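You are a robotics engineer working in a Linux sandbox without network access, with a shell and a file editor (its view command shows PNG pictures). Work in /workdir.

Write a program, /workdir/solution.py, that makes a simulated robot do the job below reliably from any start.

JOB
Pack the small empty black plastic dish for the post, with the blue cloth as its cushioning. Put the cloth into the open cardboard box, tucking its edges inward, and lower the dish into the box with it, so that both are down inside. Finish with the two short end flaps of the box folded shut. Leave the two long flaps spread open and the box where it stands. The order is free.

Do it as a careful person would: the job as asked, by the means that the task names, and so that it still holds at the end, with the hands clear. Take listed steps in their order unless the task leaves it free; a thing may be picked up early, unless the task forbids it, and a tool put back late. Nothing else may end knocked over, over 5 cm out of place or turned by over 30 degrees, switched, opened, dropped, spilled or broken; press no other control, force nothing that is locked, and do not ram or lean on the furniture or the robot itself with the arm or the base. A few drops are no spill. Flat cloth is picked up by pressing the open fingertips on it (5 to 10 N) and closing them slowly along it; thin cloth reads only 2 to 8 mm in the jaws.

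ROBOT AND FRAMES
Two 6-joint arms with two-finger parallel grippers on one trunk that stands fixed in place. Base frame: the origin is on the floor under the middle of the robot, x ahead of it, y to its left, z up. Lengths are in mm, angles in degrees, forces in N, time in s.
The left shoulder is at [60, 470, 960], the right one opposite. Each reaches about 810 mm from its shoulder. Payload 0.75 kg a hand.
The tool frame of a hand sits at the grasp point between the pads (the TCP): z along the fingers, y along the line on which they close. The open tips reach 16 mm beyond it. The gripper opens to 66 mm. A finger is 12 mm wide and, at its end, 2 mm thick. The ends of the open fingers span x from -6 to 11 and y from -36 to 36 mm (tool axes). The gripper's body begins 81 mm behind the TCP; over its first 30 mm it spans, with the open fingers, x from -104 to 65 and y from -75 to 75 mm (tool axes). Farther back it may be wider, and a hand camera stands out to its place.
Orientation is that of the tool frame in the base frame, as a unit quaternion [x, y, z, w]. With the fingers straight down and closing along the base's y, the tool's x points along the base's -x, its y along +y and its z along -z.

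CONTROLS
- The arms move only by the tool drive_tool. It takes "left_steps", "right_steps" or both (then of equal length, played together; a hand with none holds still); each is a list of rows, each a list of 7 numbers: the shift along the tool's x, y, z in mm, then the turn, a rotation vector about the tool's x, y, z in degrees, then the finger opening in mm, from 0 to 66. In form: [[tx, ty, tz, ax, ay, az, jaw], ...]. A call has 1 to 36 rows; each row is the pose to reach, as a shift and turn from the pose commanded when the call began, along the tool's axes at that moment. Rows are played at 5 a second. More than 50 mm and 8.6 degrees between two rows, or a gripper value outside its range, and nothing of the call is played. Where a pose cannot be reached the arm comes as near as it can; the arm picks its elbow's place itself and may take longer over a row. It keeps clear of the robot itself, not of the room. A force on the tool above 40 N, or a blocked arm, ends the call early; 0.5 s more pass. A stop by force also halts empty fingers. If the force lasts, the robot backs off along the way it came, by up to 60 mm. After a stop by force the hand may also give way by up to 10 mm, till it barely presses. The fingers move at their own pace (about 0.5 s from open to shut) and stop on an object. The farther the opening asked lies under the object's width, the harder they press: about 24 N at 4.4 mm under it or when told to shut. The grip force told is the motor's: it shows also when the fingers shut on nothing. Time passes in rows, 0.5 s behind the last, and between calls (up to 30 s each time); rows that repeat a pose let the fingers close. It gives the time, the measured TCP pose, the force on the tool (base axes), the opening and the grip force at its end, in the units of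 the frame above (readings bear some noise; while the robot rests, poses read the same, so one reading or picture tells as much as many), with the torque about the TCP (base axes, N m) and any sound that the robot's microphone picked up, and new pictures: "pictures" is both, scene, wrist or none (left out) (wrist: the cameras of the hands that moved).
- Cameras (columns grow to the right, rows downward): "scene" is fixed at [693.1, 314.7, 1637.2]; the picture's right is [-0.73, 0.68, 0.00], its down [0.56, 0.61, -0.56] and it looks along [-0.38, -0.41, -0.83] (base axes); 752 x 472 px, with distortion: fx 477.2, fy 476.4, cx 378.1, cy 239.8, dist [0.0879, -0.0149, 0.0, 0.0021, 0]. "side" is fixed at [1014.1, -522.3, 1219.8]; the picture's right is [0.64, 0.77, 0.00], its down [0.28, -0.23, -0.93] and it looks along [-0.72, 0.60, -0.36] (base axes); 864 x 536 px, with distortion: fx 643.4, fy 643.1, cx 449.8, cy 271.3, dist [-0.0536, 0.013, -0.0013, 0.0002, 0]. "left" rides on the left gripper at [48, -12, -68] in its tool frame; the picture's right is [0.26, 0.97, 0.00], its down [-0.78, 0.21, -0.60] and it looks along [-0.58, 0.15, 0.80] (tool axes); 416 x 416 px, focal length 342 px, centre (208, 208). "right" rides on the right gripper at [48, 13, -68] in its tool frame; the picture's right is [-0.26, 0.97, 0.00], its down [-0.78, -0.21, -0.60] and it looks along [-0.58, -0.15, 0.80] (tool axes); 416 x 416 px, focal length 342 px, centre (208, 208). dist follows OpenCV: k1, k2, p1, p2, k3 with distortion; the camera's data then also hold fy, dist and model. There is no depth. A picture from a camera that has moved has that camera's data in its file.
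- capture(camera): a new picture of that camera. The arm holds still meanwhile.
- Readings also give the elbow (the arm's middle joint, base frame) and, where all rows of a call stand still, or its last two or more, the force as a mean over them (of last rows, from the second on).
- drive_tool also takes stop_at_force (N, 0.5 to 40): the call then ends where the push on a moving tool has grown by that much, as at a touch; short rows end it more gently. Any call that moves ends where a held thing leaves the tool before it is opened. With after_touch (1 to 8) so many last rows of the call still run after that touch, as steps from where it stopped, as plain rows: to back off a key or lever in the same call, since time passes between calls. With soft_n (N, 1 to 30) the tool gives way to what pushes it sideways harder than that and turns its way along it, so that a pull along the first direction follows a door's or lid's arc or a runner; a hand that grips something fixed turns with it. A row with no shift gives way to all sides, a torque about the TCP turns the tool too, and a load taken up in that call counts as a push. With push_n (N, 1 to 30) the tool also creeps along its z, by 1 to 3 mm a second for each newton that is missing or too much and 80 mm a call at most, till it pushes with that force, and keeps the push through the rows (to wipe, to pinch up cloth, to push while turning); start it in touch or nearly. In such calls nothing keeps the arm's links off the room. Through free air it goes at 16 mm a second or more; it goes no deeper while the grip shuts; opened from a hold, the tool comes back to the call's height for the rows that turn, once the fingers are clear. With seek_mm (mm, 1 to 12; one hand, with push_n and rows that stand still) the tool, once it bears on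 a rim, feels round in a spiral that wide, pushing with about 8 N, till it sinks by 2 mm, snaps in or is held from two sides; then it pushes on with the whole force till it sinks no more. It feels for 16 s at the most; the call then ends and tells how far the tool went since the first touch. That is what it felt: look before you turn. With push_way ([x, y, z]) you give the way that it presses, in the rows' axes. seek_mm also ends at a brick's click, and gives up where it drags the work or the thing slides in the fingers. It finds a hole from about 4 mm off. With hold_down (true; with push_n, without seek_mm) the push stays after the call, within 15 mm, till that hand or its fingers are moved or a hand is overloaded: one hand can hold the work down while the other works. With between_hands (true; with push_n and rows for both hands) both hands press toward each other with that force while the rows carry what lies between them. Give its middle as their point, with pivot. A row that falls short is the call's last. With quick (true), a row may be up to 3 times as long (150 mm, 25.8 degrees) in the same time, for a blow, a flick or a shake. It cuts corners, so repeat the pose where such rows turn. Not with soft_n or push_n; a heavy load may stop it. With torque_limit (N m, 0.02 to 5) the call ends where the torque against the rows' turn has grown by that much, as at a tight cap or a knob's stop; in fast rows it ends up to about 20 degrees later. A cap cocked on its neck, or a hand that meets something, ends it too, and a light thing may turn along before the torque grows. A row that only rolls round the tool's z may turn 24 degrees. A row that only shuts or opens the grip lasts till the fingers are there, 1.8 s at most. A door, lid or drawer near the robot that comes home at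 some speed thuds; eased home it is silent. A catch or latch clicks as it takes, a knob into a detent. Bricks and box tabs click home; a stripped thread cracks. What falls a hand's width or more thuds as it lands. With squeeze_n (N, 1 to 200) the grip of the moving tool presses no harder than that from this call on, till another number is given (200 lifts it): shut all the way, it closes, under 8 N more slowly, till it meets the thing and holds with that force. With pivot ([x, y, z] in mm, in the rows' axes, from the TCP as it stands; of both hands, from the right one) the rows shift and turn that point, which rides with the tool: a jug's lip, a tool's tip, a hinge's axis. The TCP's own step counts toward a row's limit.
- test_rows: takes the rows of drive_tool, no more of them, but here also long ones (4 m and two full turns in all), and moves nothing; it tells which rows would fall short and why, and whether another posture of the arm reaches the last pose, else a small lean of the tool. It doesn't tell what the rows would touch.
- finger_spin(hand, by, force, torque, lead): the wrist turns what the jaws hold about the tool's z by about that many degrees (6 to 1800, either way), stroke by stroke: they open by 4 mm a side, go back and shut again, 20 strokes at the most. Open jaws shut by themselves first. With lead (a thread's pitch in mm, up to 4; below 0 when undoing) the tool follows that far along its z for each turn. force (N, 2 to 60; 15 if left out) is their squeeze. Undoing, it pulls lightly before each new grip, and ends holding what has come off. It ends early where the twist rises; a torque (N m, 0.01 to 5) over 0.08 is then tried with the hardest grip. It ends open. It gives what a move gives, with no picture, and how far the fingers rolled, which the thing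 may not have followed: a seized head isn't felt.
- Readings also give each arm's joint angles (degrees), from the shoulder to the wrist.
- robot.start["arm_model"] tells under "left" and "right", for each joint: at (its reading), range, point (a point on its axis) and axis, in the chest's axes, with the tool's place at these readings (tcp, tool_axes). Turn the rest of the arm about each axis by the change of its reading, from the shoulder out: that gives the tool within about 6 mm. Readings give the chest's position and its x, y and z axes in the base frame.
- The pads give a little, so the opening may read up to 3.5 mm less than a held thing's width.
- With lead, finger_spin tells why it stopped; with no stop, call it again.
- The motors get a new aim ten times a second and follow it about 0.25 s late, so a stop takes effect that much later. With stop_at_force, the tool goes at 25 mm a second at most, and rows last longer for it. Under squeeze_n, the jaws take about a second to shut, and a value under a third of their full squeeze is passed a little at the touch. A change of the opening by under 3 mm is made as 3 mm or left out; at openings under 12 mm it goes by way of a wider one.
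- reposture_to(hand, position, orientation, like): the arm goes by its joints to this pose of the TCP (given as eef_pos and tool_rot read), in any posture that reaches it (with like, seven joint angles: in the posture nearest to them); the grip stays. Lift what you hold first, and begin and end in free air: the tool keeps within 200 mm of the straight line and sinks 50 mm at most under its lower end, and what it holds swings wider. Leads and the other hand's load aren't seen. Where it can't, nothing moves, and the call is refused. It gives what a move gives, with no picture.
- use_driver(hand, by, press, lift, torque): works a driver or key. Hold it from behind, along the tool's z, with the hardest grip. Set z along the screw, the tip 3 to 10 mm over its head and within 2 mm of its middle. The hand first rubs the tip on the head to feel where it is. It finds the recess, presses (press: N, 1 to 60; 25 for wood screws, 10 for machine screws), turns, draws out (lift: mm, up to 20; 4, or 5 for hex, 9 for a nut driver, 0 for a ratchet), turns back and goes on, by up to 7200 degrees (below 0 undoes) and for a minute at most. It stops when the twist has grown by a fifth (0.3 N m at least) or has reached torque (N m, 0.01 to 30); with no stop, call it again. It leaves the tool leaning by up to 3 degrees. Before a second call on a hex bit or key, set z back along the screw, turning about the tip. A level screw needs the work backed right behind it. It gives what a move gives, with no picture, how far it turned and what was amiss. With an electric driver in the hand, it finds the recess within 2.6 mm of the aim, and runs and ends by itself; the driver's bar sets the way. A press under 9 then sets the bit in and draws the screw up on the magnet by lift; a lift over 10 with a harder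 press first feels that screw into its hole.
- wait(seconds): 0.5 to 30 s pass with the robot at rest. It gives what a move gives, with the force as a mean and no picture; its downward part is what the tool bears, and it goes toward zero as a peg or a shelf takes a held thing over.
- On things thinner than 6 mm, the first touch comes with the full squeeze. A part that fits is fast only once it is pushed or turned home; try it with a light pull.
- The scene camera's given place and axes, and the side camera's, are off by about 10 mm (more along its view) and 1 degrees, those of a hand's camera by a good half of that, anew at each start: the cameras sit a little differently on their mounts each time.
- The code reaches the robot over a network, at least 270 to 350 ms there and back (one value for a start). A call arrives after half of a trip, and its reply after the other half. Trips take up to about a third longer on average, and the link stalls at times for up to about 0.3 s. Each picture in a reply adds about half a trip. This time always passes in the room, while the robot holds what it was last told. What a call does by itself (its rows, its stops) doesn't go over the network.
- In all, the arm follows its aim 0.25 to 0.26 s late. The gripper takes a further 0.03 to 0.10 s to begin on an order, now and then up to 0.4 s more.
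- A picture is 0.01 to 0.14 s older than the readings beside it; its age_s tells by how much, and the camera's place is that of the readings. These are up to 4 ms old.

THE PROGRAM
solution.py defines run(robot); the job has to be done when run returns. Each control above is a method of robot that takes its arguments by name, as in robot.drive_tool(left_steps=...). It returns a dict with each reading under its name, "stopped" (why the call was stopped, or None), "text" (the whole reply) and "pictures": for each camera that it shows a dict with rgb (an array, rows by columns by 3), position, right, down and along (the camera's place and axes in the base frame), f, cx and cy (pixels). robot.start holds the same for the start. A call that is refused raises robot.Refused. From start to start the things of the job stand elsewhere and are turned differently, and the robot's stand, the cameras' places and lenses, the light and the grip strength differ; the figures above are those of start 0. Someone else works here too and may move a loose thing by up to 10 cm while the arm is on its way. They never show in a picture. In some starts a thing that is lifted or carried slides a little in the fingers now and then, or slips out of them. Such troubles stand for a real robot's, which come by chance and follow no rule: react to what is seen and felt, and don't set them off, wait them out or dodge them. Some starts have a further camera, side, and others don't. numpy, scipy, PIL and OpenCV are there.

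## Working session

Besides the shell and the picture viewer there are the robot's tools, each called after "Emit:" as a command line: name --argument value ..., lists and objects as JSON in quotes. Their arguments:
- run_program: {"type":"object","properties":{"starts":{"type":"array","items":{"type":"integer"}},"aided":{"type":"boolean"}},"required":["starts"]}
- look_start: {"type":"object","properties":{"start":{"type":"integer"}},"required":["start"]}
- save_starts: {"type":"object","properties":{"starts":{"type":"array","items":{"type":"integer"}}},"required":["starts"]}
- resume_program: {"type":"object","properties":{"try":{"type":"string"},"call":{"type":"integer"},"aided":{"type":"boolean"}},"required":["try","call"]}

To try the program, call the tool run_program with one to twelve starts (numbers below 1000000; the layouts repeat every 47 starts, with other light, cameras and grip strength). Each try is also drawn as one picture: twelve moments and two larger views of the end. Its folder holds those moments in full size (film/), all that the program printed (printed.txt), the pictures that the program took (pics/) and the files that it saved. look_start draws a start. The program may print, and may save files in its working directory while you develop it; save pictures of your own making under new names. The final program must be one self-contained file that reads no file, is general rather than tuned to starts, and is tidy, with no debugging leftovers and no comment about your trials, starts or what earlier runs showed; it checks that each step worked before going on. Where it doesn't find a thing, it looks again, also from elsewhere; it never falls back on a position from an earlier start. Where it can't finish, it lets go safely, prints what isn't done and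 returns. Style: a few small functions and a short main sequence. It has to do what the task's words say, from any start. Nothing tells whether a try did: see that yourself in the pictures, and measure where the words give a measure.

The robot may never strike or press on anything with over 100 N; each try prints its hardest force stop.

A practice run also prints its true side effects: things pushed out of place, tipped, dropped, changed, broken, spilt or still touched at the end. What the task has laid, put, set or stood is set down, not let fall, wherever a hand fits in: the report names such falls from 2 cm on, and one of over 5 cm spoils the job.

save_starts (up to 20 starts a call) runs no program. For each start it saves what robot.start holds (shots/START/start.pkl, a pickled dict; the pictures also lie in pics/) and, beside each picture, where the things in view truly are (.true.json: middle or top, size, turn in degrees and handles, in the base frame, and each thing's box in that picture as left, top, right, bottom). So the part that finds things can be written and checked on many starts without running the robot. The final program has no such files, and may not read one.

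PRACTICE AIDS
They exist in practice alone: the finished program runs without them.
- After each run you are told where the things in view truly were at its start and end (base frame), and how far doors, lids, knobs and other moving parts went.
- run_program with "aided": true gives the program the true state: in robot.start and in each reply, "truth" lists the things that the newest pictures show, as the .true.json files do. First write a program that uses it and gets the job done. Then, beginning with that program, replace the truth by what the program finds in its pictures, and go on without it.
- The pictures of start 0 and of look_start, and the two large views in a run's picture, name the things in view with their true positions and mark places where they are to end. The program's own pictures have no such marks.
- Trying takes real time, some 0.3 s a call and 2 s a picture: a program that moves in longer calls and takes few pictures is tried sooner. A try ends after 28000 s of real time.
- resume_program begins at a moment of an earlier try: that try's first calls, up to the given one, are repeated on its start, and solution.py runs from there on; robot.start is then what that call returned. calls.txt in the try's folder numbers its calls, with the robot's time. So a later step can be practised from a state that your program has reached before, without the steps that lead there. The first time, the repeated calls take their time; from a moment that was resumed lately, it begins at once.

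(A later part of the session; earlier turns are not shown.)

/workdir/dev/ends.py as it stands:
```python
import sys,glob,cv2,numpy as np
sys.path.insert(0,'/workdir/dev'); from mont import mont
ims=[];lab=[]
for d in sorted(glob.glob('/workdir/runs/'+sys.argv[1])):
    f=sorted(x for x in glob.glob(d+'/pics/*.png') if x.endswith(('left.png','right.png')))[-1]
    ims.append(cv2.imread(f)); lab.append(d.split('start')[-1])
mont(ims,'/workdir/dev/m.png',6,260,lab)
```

Emit:
run_program --starts '[224,225,226,227,228,229,230,231,232,233,234,235]'

```text
start 224: the program ran to its end; ended at 202 s after 76 calls; force stops 0; side effects: none; picture: runs/035_start224/film.png
truly, at the start (base frame, mm): wiping cloth middle [573.0, -179.0, 764.0], its own corners [[558.0, 12.0, 764.0], [388.0, -186.0, 765.0], [585.0, -360.0, 764.0], [755.0, -163.0, 765.0]], 100% lying open; box top [396.0, -52.0, 767.0], turned -141.0 degrees; small plastic tub middle [518.0, 95.0, 780.0], turned 131.0 degrees; left box flap middle [486.0, 21.0, 870.0], turned to -30.0 degrees (shut 90.0, open -12.0); right box flap middle [306.0, -125.0, 870.0], turned to -30.0 degrees (shut 90.0, open -12.0); front box flap middle [344.0, 11.0, 854.0], turned to -80.0 degrees (shut 90.0, open -12.0); rear box flap middle [448.0, -116.0, 854.0], turned to -80.0 degrees (shut 90.0, open -12.0); open cardboard box middle [396.0, -52.0, 804.0], turned -141.0 degrees
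truly, at the end (base frame, mm): wiping cloth middle [396.0, -54.0, 785.0], its own corners [[381.0, -72.0, 769.0], [436.0, 4.0, 770.0], [433.0, 49.0, 772.0], [293.0, -68.0, 770.0]], 27% lying open; box top [390.0, -50.0, 767.0], turned -138.0 degrees; small plastic tub middle [377.0, -46.0, 813.0], turned 131.0 degrees; left box flap middle [445.0, 0.0, 849.0], turned to 88.9 degrees (shut 90.0, open -12.0); right box flap middle [336.0, -100.0, 848.0], turned to 90.0 degrees (shut 90.0, open -12.0); rear box flap middle [445.0, -111.0, 854.0], turned to -80.0 degrees (shut 90.0, open -12.0)
truly, parts that move: left box flap turns from 90 (shut) to -12 (open) degrees: -30 at the start, -30.1 to 90 on the way, 88.9 at the end; right box flap turns from 90 (shut) to -12 (open) degrees: -30 at the start, -30.1 to 90 on the way, 90 at the end; front box flap turns from 90 (shut) to -12 (open) degrees: -80 at the start, -80 to -80 on the way, -80 at the end; rear box flap turns from 90 (shut) to -12 (open) degrees: -80 at the start, -80 to -80 on the way, -80 at the end
Packed.

start 225: the program ran to its end; ended at 210 s after 78 calls; force stops 0; side effects: none; picture: runs/035_start225/film.png
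truly, at the start (base frame, mm): wiping cloth middle [644.0, -179.0, 764.0], its own corners [[629.0, 12.0, 764.0], [459.0, -185.0, 765.0], [656.0, -360.0, 764.0], [826.0, -163.0, 765.0]], 100% lying open; box top [451.0, -13.0, 767.0], turned 72.0 degrees; small plastic tub middle [581.0, 141.0, 780.0], turned -51.0 degrees; left box flap middle [415.0, -123.0, 870.0], turned to -30.0 degrees (shut 90.0, open -12.0); right box flap middle [487.0, 98.0, 870.0], turned to -30.0 degrees (shut 90.0, open -12.0); rear box flap middle [373.0, 13.0, 854.0], turned to -80.0 degrees (shut 90.0, open -12.0); front box flap middle [529.0, -38.0, 854.0], turned to -80.0 degrees (shut 90.0, open -12.0); open cardboard box middle [451.0, -13.0, 804.0], turned 72.0 degrees
truly, at the end (base frame, mm): wiping cloth middle [437.0, -38.0, 784.0], its own corners [[465.0, -2.0, 770.0], [414.0, -93.0, 789.0], [412.0, -108.0, 779.0], [479.0, 54.0, 770.0]], 30% lying open; box top [446.0, -17.0, 767.0], turned 69.0 degrees; small plastic tub middle [454.0, -1.0, 809.0], turned -28.0 degrees; left box flap middle [420.0, -86.0, 848.0], turned to 90.0 degrees (shut 90.0, open -12.0); right box flap middle [472.0, 52.0, 848.0], turned to 90.0 degrees (shut 90.0, open -12.0)
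truly, parts that move: left box flap turns from 90 (shut) to -12 (open) degrees: -30 at the start, -30.2 to 90 on the way, 90 at the end; right box flap turns from 90 (shut) to -12 (open) degrees: -30 at the start, -30.1 to 90 on the way, 90 at the end; rear box flap turns from 90 (shut) to -12 (open) degrees: -80 at the start, -80 to -80 on the way, -80 at the end; front box flap turns from 90 (shut) to -12 (open) degrees: -80 at the start, -80 to -80 on the way, -80 at the end
Packed.

start 226: the program ran to its end; ended at 202 s after 74 calls; force stops 0; side effects: none; picture: runs/035_start226/film.png
truly, at the start (base frame, mm): wiping cloth middle [682.0, 129.0, 764.0], its own corners [[536.0, 253.0, 764.0], [556.0, -7.0, 765.0], [818.0, 9.0, 764.0], [799.0, 269.0, 765.0]], 100% lying open; box top [423.0, 75.0, 767.0], turned -112.0 degrees; small plastic tub middle [577.0, 350.0, 780.0], turned -6.0 degrees; left box flap middle [467.0, 182.0, 870.0], turned to -30.0 degrees (shut 90.0, open -12.0); right box flap middle [379.0, -32.0, 870.0], turned to -30.0 degrees (shut 90.0, open -12.0); front box flap middle [347.0, 106.0, 854.0], turned to -80.0 degrees (shut 90.0, open -12.0); rear box flap middle [499.0, 44.0, 854.0], turned to -80.0 degrees (shut 90.0, open -12.0); open cardboard box middle [423.0, 75.0, 804.0], turned -112.0 degrees
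truly, at the end (base frame, mm): wiping cloth middle [426.0, 68.0, 785.0], its own corners [[441.0, -35.0, 803.0], [422.0, 149.0, 770.0], [491.0, 153.0, 772.0], [413.0, 10.0, 770.0]], 27% lying open; box top [432.0, 71.0, 767.0], turned -108.0 degrees; small plastic tub middle [423.0, 64.0, 817.0], turned -25.0 degrees; left box flap middle [455.0, 142.0, 848.0], turned to 90.0 degrees (shut 90.0, open -12.0); right box flap middle [409.0, 1.0, 848.0], turned to 90.0 degrees (shut 90.0, open -12.0); front box flap middle [354.0, 97.0, 854.0], turned to -80.0 degrees (shut 90.0, open -12.0)
truly, parts that move: left box flap turns from 90 (shut) to -12 (open) degrees: -30 at the start, -30.1 to 90 on the way, 90 at the end; right box flap turns from 90 (shut) to -12 (open) degrees: -30 at the start, -30.1 to 90 on the way, 90 at the end; front box flap turns from 90 (shut) to -12 (open) degrees: -80 at the start, -80 to -80 on the way, -80 at the end; rear box flap turns from 90 (shut) to -12 (open) degrees: -80 at the start, -80 to -80 on the way, -80 at the end
Packed.

start 227: the program ran to its end; ended at 203 s after 75 calls; force stops 0; side effects: none; picture: runs/035_start227/film.png
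truly, at the start (base frame, mm): wiping cloth middle [573.0, -250.0, 764.0], its own corners [[558.0, -59.0, 764.0], [388.0, -256.0, 765.0], [585.0, -430.0, 764.0], [755.0, -234.0, 765.0]], 100% lying open; box top [359.0, -90.0, 767.0], turned -151.0 degrees; small plastic tub middle [508.0, 70.0, 780.0], turned 57.0 degrees; left box flap middle [460.0, -34.0, 870.0], turned to -30.0 degrees (shut 90.0, open -12.0); right box flap middle [258.0, -147.0, 870.0], turned to -30.0 degrees (shut 90.0, open -12.0); front box flap middle [319.0, -19.0, 854.0], turned to -80.0 degrees (shut 90.0, open -12.0); rear box flap middle [399.0, -162.0, 854.0], turned to -80.0 degrees (shut 90.0, open -12.0); open cardboard box middle [359.0, -90.0, 804.0], turned -151.0 degrees
truly, at the end (base frame, mm): wiping cloth middle [365.0, -100.0, 783.0], its own corners [[470.0, -86.0, 770.0], [454.0, -81.0, 772.0], [301.0, -113.0, 769.0], [388.0, -58.0, 787.0]], 26% lying open; small plastic tub middle [373.0, -78.0, 813.0], turned 117.0 degrees; left box flap middle [437.0, -61.0, 848.0], turned to 90.0 degrees (shut 90.0, open -12.0); right box flap middle [304.0, -126.0, 849.0], turned to 89.9 degrees (shut 90.0, open -12.0); rear box flap middle [407.0, -167.0, 854.0], turned to -80.0 degrees (shut 90.0, open -12.0)
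truly, parts that move: left box flap turns from 90 (shut) to -12 (open) degrees: -30 at the start, -30.1 to 90 on the way, 90 at the end; right box flap turns from 90 (shut) to -12 (open) degrees: -30 at the start, -30.1 to 90 on the way, 89.9 at the end; front box flap turns from 90 (shut) to -12 (open) degrees: -80 at the start, -80 to -80 on the way, -80 at the end; rear box flap turns from 90 (shut) to -12 (open) degrees: -80 at the start, -80 to -80 on the way, -80 at the end
Packed.

start 228: the program ran to its end; ended at 206 s after 76 calls; force stops 0; side effects: none; picture: runs/035_start228/film.png
truly, at the start (base frame, mm): wiping cloth middle [573.0, -250.0, 764.0], its own corners [[558.0, -59.0, 764.0], [388.0, -256.0, 765.0], [585.0, -430.0, 764.0], [755.0, -234.0, 765.0]], 100% lying open; box top [340.0, -115.0, 767.0], turned 18.0 degrees; small plastic tub middle [523.0, 83.0, 780.0], turned -166.0 degrees; left box flap middle [230.0, -151.0, 870.0], turned to -30.0 degrees (shut 90.0, open -12.0); right box flap middle [450.0, -80.0, 870.0], turned to -30.0 degrees (shut 90.0, open -12.0); rear box flap middle [315.0, -37.0, 854.0], turned to -80.0 degrees (shut 90.0, open -12.0); front box flap middle [365.0, -193.0, 854.0], turned to -80.0 degrees (shut 90.0, open -12.0); open cardboard box middle [340.0, -115.0, 804.0], turned 18.0 degrees
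truly, at the end (base frame, mm): wiping cloth middle [364.0, -126.0, 784.0], its own corners [[335.0, -172.0, 770.0], [433.0, -84.0, 781.0], [447.0, -137.0, 773.0], [349.0, -117.0, 769.0]], 31% lying open; small plastic tub middle [353.0, -118.0, 807.0], turned -81.0 degrees; left box flap middle [284.0, -137.0, 848.0], turned to 90.0 degrees (shut 90.0, open -12.0); right box flap middle [430.0, -112.0, 848.0], turned to 90.0 degrees (shut 90.0, open -12.0); front box flap middle [371.0, -205.0, 854.0], turned to -80.0 degrees (shut 90.0, open -12.0); open cardboard box middle [357.0, -124.0, 804.0], turned 10.0 degrees; rear box flap middle [343.0, -44.0, 854.0], turned to -80.0 degrees (shut 90.0, open -12.0)
truly, parts that move: left box flap turns from 90 (shut) to -12 (open) degrees: -30 at the start, -30.1 to 90 on the way, 90 at the end; right box flap turns from 90 (shut) to -12 (open) degrees: -30 at the start, -30.1 to 90 on the way, 90 at the end; rear box flap turns from 90 (shut) to -12 (open) degrees: -80 at the start, -80 to -80 on the way, -80 at the end; front box flap turns from 90 (shut) to -12 (open) degrees: -80 at the start, -80 to -80 on the way, -80 at the end
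Packed.

start 229: the program ran to its end; ended at 185 s after 73 calls; force stops 0; side effects: none; picture: runs/035_start229/film.png
truly, at the start (base frame, mm): wiping cloth middle [582.0, 329.0, 764.0], its own corners [[436.0, 453.0, 764.0], [456.0, 193.0, 765.0], [718.0, 209.0, 764.0], [699.0, 469.0, 765.0]], 100% lying open; box top [330.0, 263.0, 767.0], turned -123.0 degrees; small plastic tub middle [348.0, 542.0, 780.0], turned 3.0 degrees; left box flap middle [393.0, 360.0, 870.0], turned to -30.0 degrees (shut 90.0, open -12.0); right box flap middle [267.0, 166.0, 870.0], turned to -30.0 degrees (shut 90.0, open -12.0); front box flap middle [261.0, 308.0, 854.0], turned to -80.0 degrees (shut 90.0, open -12.0); rear box flap middle [399.0, 218.0, 854.0], turned to -80.0 degrees (shut 90.0, open -12.0); open cardboard box middle [330.0, 263.0, 804.0], turned -123.0 degrees
truly, at the end (base frame, mm): wiping cloth middle [338.0, 273.0, 784.0], its own corners [[422.0, 318.0, 771.0], [271.0, 232.0, 769.0], [333.0, 228.0, 770.0], [401.0, 312.0, 771.0]], 29% lying open; box top [330.0, 266.0, 767.0], turned -125.0 degrees; small plastic tub middle [316.0, 265.0, 814.0], turned -36.0 degrees; left box flap middle [373.0, 326.0, 849.0], turned to 90.0 degrees (shut 90.0, open -12.0); right box flap middle [287.0, 206.0, 848.0], turned to 90.0 degrees (shut 90.0, open -12.0); front box flap middle [263.0, 314.0, 854.0], turned to -80.0 degrees (shut 90.0, open -12.0); rear box flap middle [397.0, 219.0, 854.0], turned to -80.0 degrees (shut 90.0, open -12.0); open cardboard box middle [330.0, 266.0, 804.0], turned -125.0 degrees
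truly, parts that move: left box flap turns from 90 (shut) to -12 (open) degrees: -30 at the start, -30.2 to 90 on the way, 90 at the end; right box flap turns from 90 (shut) to -12 (open) degrees: -30 at the start, -30.1 to 90 on the way, 90 at the end; front box flap turns from 90 (shut) to -12 (open) degrees: -80 at the start, -80 to -80 on the way, -80 at the end; rear box flap turns from 90 (shut) to -12 (open) degrees: -80 at the start, -80 to -80 on the way, -80 at the end
Packed.

start 230: the program ran to its end; ended at 225 s after 77 calls; force stops 0; side effects: none; picture: runs/035_start230/film.png
truly, at the start (base frame, mm): wiping cloth middle [608.0, -214.0, 764.0], its own corners [[593.0, -24.0, 764.0], [424.0, -221.0, 765.0], [620.0, -395.0, 764.0], [790.0, -198.0, 765.0]], 100% lying open; box top [417.0, -38.0, 767.0], turned 18.0 degrees; small plastic tub middle [598.0, 118.0, 780.0], turned -115.0 degrees; left box flap middle [307.0, -75.0, 870.0], turned to -30.0 degrees (shut 90.0, open -12.0); right box flap middle [527.0, -2.0, 870.0], turned to -30.0 degrees (shut 90.0, open -12.0); front box flap middle [443.0, -116.0, 854.0], turned to -80.0 degrees (shut 90.0, open -12.0); rear box flap middle [391.0, 40.0, 854.0], turned to -80.0 degrees (shut 90.0, open -12.0); open cardboard box middle [417.0, -38.0, 804.0], turned 18.0 degrees
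truly, at the end (base frame, mm): wiping cloth middle [420.0, -47.0, 784.0], its own corners [[518.0, -29.0, 769.0], [341.0, -69.0, 769.0], [353.0, -107.0, 770.0], [455.0, -43.0, 770.0]], 26% lying open; box top [421.0, -39.0, 767.0], turned 15.0 degrees; small plastic tub middle [422.0, -26.0, 816.0], turned -74.0 degrees; left box flap middle [349.0, -58.0, 849.0], turned to 88.3 degrees (shut 90.0, open -12.0); right box flap middle [492.0, -20.0, 848.0], turned to 90.0 degrees (shut 90.0, open -12.0); front box flap middle [442.0, -118.0, 854.0], turned to -80.0 degrees (shut 90.0, open -12.0)
truly, parts that move: left box flap turns from 90 (shut) to -12 (open) degrees: -30 at the start, -30.1 to 90 on the way, 88.3 at the end; right box flap turns from 90 (shut) to -12 (open) degrees: -30 at the start, -30.1 to 90 on the way, 90 at the end; front box flap turns from 90 (shut) to -12 (open) degrees: -80 at the start, -80 to -80 on the way, -80 at the end; rear box flap turns from 90 (shut) to -12 (open) degrees: -80 at the start, -80 to -80 on the way, -80 at the end
Packed.

start 231: the program ran to its end; ended at 200 s after 76 calls; force stops 0; side effects: none; picture: runs/035_start231/film.png
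truly, at the start (base frame, mm): wiping cloth middle [644.0, -179.0, 764.0], its own corners [[629.0, 12.0, 764.0], [459.0, -186.0, 765.0], [656.0, -360.0, 764.0], [826.0, -163.0, 765.0]], 100% lying open; small plastic tub middle [562.0, 145.0, 780.0], turned -135.0 degrees; left box flap middle [388.0, -122.0, 870.0], turned to -30.0 degrees (shut 90.0, open -12.0); right box flap middle [553.0, 40.0, 870.0], turned to -30.0 degrees (shut 90.0, open -12.0); front box flap middle [528.0, -99.0, 854.0], turned to -80.0 degrees (shut 90.0, open -12.0); rear box flap middle [413.0, 17.0, 854.0], turned to -80.0 degrees (shut 90.0, open -12.0); open cardboard box middle [471.0, -41.0, 804.0], turned 45.0 degrees
truly, at the end (base frame, mm): wiping cloth middle [478.0, -46.0, 783.0], its own corners [[481.0, -7.0, 795.0], [410.0, -79.0, 770.0], [403.0, -98.0, 770.0], [531.0, -37.0, 769.0]], 28% lying open; box top [480.0, -39.0, 767.0], turned 46.0 degrees; small plastic tub middle [467.0, -37.0, 814.0], turned 133.0 degrees; left box flap middle [429.0, -92.0, 848.0], turned to 90.0 degrees (shut 90.0, open -12.0); right box flap middle [532.0, 14.0, 848.0], turned to 90.0 degrees (shut 90.0, open -12.0)
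truly, parts that move: left box flap turns from 90 (shut) to -12 (open) degrees: -30 at the start, -30.1 to 90 on the way, 90 at the end; right box flap turns from 90 (shut) to -12 (open) degrees: -30 at the start, -30.2 to 90 on the way, 90 at the end; front box flap turns from 90 (shut) to -12 (open) degrees: -80 at the start, -80 to -80 on the way, -80 at the end; rear box flap turns from 90 (shut) to -12 (open) degrees: -80 at the start, -80 to -80 on the way, -80 at the end
Packed.

start 232: the program ran to its end; ended at 227 s after 82 calls; force stops 0; side effects: none; picture: runs/035_start232/film.png
truly, at the start (base frame, mm): wiping cloth middle [573.0, -250.0, 764.0], its own corners [[558.0, -59.0, 764.0], [388.0, -256.0, 765.0], [585.0, -430.0, 764.0], [755.0, -234.0, 765.0]], 100% lying open; small plastic tub middle [587.0, 30.0, 780.0], turned 37.0 degrees; left box flap middle [404.0, 4.0, 870.0], turned to -30.0 degrees (shut 90.0, open -12.0); right box flap middle [279.0, -192.0, 870.0], turned to -30.0 degrees (shut 90.0, open -12.0); rear box flap middle [411.0, -138.0, 854.0], turned to -80.0 degrees (shut 90.0, open -12.0); front box flap middle [272.0, -50.0, 854.0], turned to -80.0 degrees (shut 90.0, open -12.0); open cardboard box middle [342.0, -94.0, 804.0], turned -122.0 degrees
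truly, at the end (base frame, mm): wiping cloth middle [335.0, -74.0, 783.0], its own corners [[310.0, -178.0, 770.0], [375.0, -24.0, 769.0], [389.0, -19.0, 776.0], [274.0, -91.0, 769.0]], 30% lying open; small plastic tub middle [334.0, -82.0, 816.0], turned -20.0 degrees; left box flap middle [371.0, -16.0, 848.0], turned to 90.0 degrees (shut 90.0, open -12.0); right box flap middle [304.0, -148.0, 848.0], turned to 90.0 degrees (shut 90.0, open -12.0); rear box flap middle [411.0, -119.0, 854.0], turned to -80.0 degrees (shut 90.0, open -12.0); front box flap middle [264.0, -45.0, 854.0], turned to -80.0 degrees (shut 90.0, open -12.0)
truly, parts that move: left box flap turns from 90 (shut) to -12 (open) degrees: -30 at the start, -30.2 to 90 on the way, 90 at the end; right box flap turns from 90 (shut) to -12 (open) degrees: -30 at the start, -30.1 to 90 on the way, 90 at the end; rear box flap turns from 90 (shut) to -12 (open) degrees: -80 at the start, -80 to -80 on the way, -80 at the end; front box flap turns from 90 (shut) to -12 (open) degrees: -80 at the start, -80 to -80 on the way, -80 at the end
Packed.

start 233: the program ran to its end; ended at 219 s after 75 calls; force stops 0; side effects: none; picture: runs/035_start233/film.png
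truly, at the start (base frame, mm): wiping cloth middle [582.0, 229.0, 764.0], its own corners [[436.0, 353.0, 764.0], [456.0, 93.0, 765.0], [718.0, 109.0, 764.0], [699.0, 369.0, 765.0]], 100% lying open; box top [329.0, 175.0, 767.0], turned -62.0 degrees; small plastic tub middle [471.0, 444.0, 780.0], turned 118.0 degrees; left box flap middle [274.0, 277.0, 870.0], turned to -30.0 degrees (shut 90.0, open -12.0); right box flap middle [384.0, 73.0, 870.0], turned to -30.0 degrees (shut 90.0, open -12.0); rear box flap middle [401.0, 214.0, 854.0], turned to -80.0 degrees (shut 90.0, open -12.0); front box flap middle [257.0, 136.0, 854.0], turned to -80.0 degrees (shut 90.0, open -12.0); open cardboard box middle [329.0, 175.0, 804.0], turned -62.0 degrees
truly, at the end (base frame, mm): wiping cloth middle [332.0, 168.0, 783.0], its own corners [[422.0, 112.0, 770.0], [347.0, 243.0, 772.0], [299.0, 213.0, 770.0], [381.0, 144.0, 770.0]], 30% lying open; box top [330.0, 172.0, 767.0], turned -59.0 degrees; small plastic tub middle [343.0, 174.0, 815.0], turned -150.0 degrees; left box flap middle [293.0, 236.0, 848.0], turned to 90.0 degrees (shut 90.0, open -12.0); right box flap middle [368.0, 109.0, 848.0], turned to 90.0 degrees (shut 90.0, open -12.0); rear box flap middle [401.0, 214.0, 854.0], turned to -80.0 degrees (shut 90.0, open -12.0); front box flap middle [260.0, 131.0, 854.0], turned to -80.0 degrees (shut 90.0, open -12.0); open cardboard box middle [330.0, 172.0, 804.0], turned -59.0 degrees
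truly, parts that move: left box flap turns from 90 (shut) to -12 (open) degrees: -30 at the start, -30.1 to 90 on the way, 90 at the end; right box flap turns from 90 (shut) to -12 (open) degrees: -30 at the start, -30.1 to 90 on the way, 90 at the end; rear box flap turns from 90 (shut) to -12 (open) degrees: -80 at the start, -80 to -80 on the way, -80 at the end; front box flap turns from 90 (shut) to -12 (open) degrees: -80 at the start, -80 to -80 on the way, -80 at the end
Packed.

start 234: the program ran to its end; ended at 190 s after 76 calls; force stops 0; side effects: none; picture: runs/035_start234/film.png
truly, at the start (base frame, mm): wiping cloth middle [573.0, -179.0, 764.0], its own corners [[558.0, 12.0, 764.0], [388.0, -186.0, 765.0], [585.0, -360.0, 764.0], [755.0, -163.0, 765.0]], 100% lying open; box top [375.0, -5.0, 767.0], turned -130.0 degrees; small plastic tub middle [518.0, 129.0, 780.0], turned -16.0 degrees; left box flap middle [450.0, 83.0, 870.0], turned to -30.0 degrees (shut 90.0, open -12.0); right box flap middle [301.0, -93.0, 870.0], turned to -30.0 degrees (shut 90.0, open -12.0); rear box flap middle [438.0, -58.0, 854.0], turned to -80.0 degrees (shut 90.0, open -12.0); front box flap middle [313.0, 48.0, 854.0], turned to -80.0 degrees (shut 90.0, open -12.0); open cardboard box middle [375.0, -5.0, 804.0], turned -130.0 degrees
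truly, at the end (base frame, mm): wiping cloth middle [352.0, -27.0, 785.0], its own corners [[350.0, 47.0, 770.0], [280.0, -60.0, 770.0], [262.0, -47.0, 777.0], [390.0, 11.0, 769.0]], 31% lying open; box top [367.0, -10.0, 767.0], turned -133.0 degrees; small plastic tub middle [365.0, 5.0, 807.0], turned -46.0 degrees; left box flap middle [418.0, 44.0, 848.0], turned to 90.0 degrees (shut 90.0, open -12.0); right box flap middle [317.0, -65.0, 848.0], turned to 90.0 degrees (shut 90.0, open -12.0); front box flap middle [307.0, 45.0, 854.0], turned to -80.0 degrees (shut 90.0, open -12.0)
truly, parts that move: left box flap turns from 90 (shut) to -12 (open) degrees: -30 at the start, -30.2 to 90 on the way, 90 at the end; right box flap turns from 90 (shut) to -12 (open) degrees: -30 at the start, -30.1 to 90 on the way, 90 at the end; rear box flap turns from 90 (shut) to -12 (open) degrees: -80 at the start, -80 to -80 on the way, -80 at the end; front box flap turns from 90 (shut) to -12 (open) degrees: -80 at the start, -80 to -80 on the way, -80 at the end
Packed.

start 235: the program ran to its end; ended at 210 s after 78 calls; force stops 0; side effects: none; picture: runs/035_start235/film.png
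truly, at the start (base frame, mm): wiping cloth middle [573.0, -179.0, 764.0], its own corners [[558.0, 12.0, 764.0], [388.0, -186.0, 765.0], [585.0, -360.0, 764.0], [755.0, -163.0, 765.0]], 100% lying open; box top [343.0, -62.0, 767.0], turned 40.0 degrees; small plastic tub middle [513.0, 127.0, 780.0], turned -59.0 degrees; left box flap middle [254.0, -136.0, 870.0], turned to -30.0 degrees (shut 90.0, open -12.0); right box flap middle [432.0, 13.0, 870.0], turned to -30.0 degrees (shut 90.0, open -12.0); rear box flap middle [290.0, 1.0, 854.0], turned to -80.0 degrees (shut 90.0, open -12.0); front box flap middle [396.0, -124.0, 854.0], turned to -80.0 degrees (shut 90.0, open -12.0); open cardboard box middle [343.0, -62.0, 804.0], turned 40.0 degrees
truly, at the end (base frame, mm): wiping cloth middle [332.0, -44.0, 784.0], its own corners [[286.0, -131.0, 770.0], [384.0, -15.0, 770.0], [371.0, 48.0, 771.0], [258.0, -57.0, 771.0]], 27% lying open; small plastic tub middle [334.0, -62.0, 812.0], turned -45.0 degrees; left box flap middle [282.0, -108.0, 848.0], turned to 90.0 degrees (shut 90.0, open -12.0); right box flap middle [388.0, -4.0, 848.0], turned to 90.0 degrees (shut 90.0, open -12.0); front box flap middle [392.0, -115.0, 854.0], turned to -80.0 degrees (shut 90.0, open -12.0)
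truly, parts that move: left box flap turns from 90 (shut) to -12 (open) degrees: -30 at the start, -30.1 to 90 on the way, 90 at the end; right box flap turns from 90 (shut) to -12 (open) degrees: -30 at the start, -30.2 to 90 on the way, 90 at the end; rear box flap turns from 90 (shut) to -12 (open) degrees: -80 at the start, -80 to -80 on the way, -80 at the end; front box flap turns from 90 (shut) to -12 (open) degrees: -80 at the start, -80 to -80 on the way, -80 at the end
Packed.
```

```bash
cd /workdir; diff solution.py dev/clean_035.py && echo "solution.py = clean_035"; python3 dev/ends.py '035_*'; cat runs/035_*/printed.txt | sort | uniq -c
```

```text
solution.py = clean_035
     12 Packed.
```

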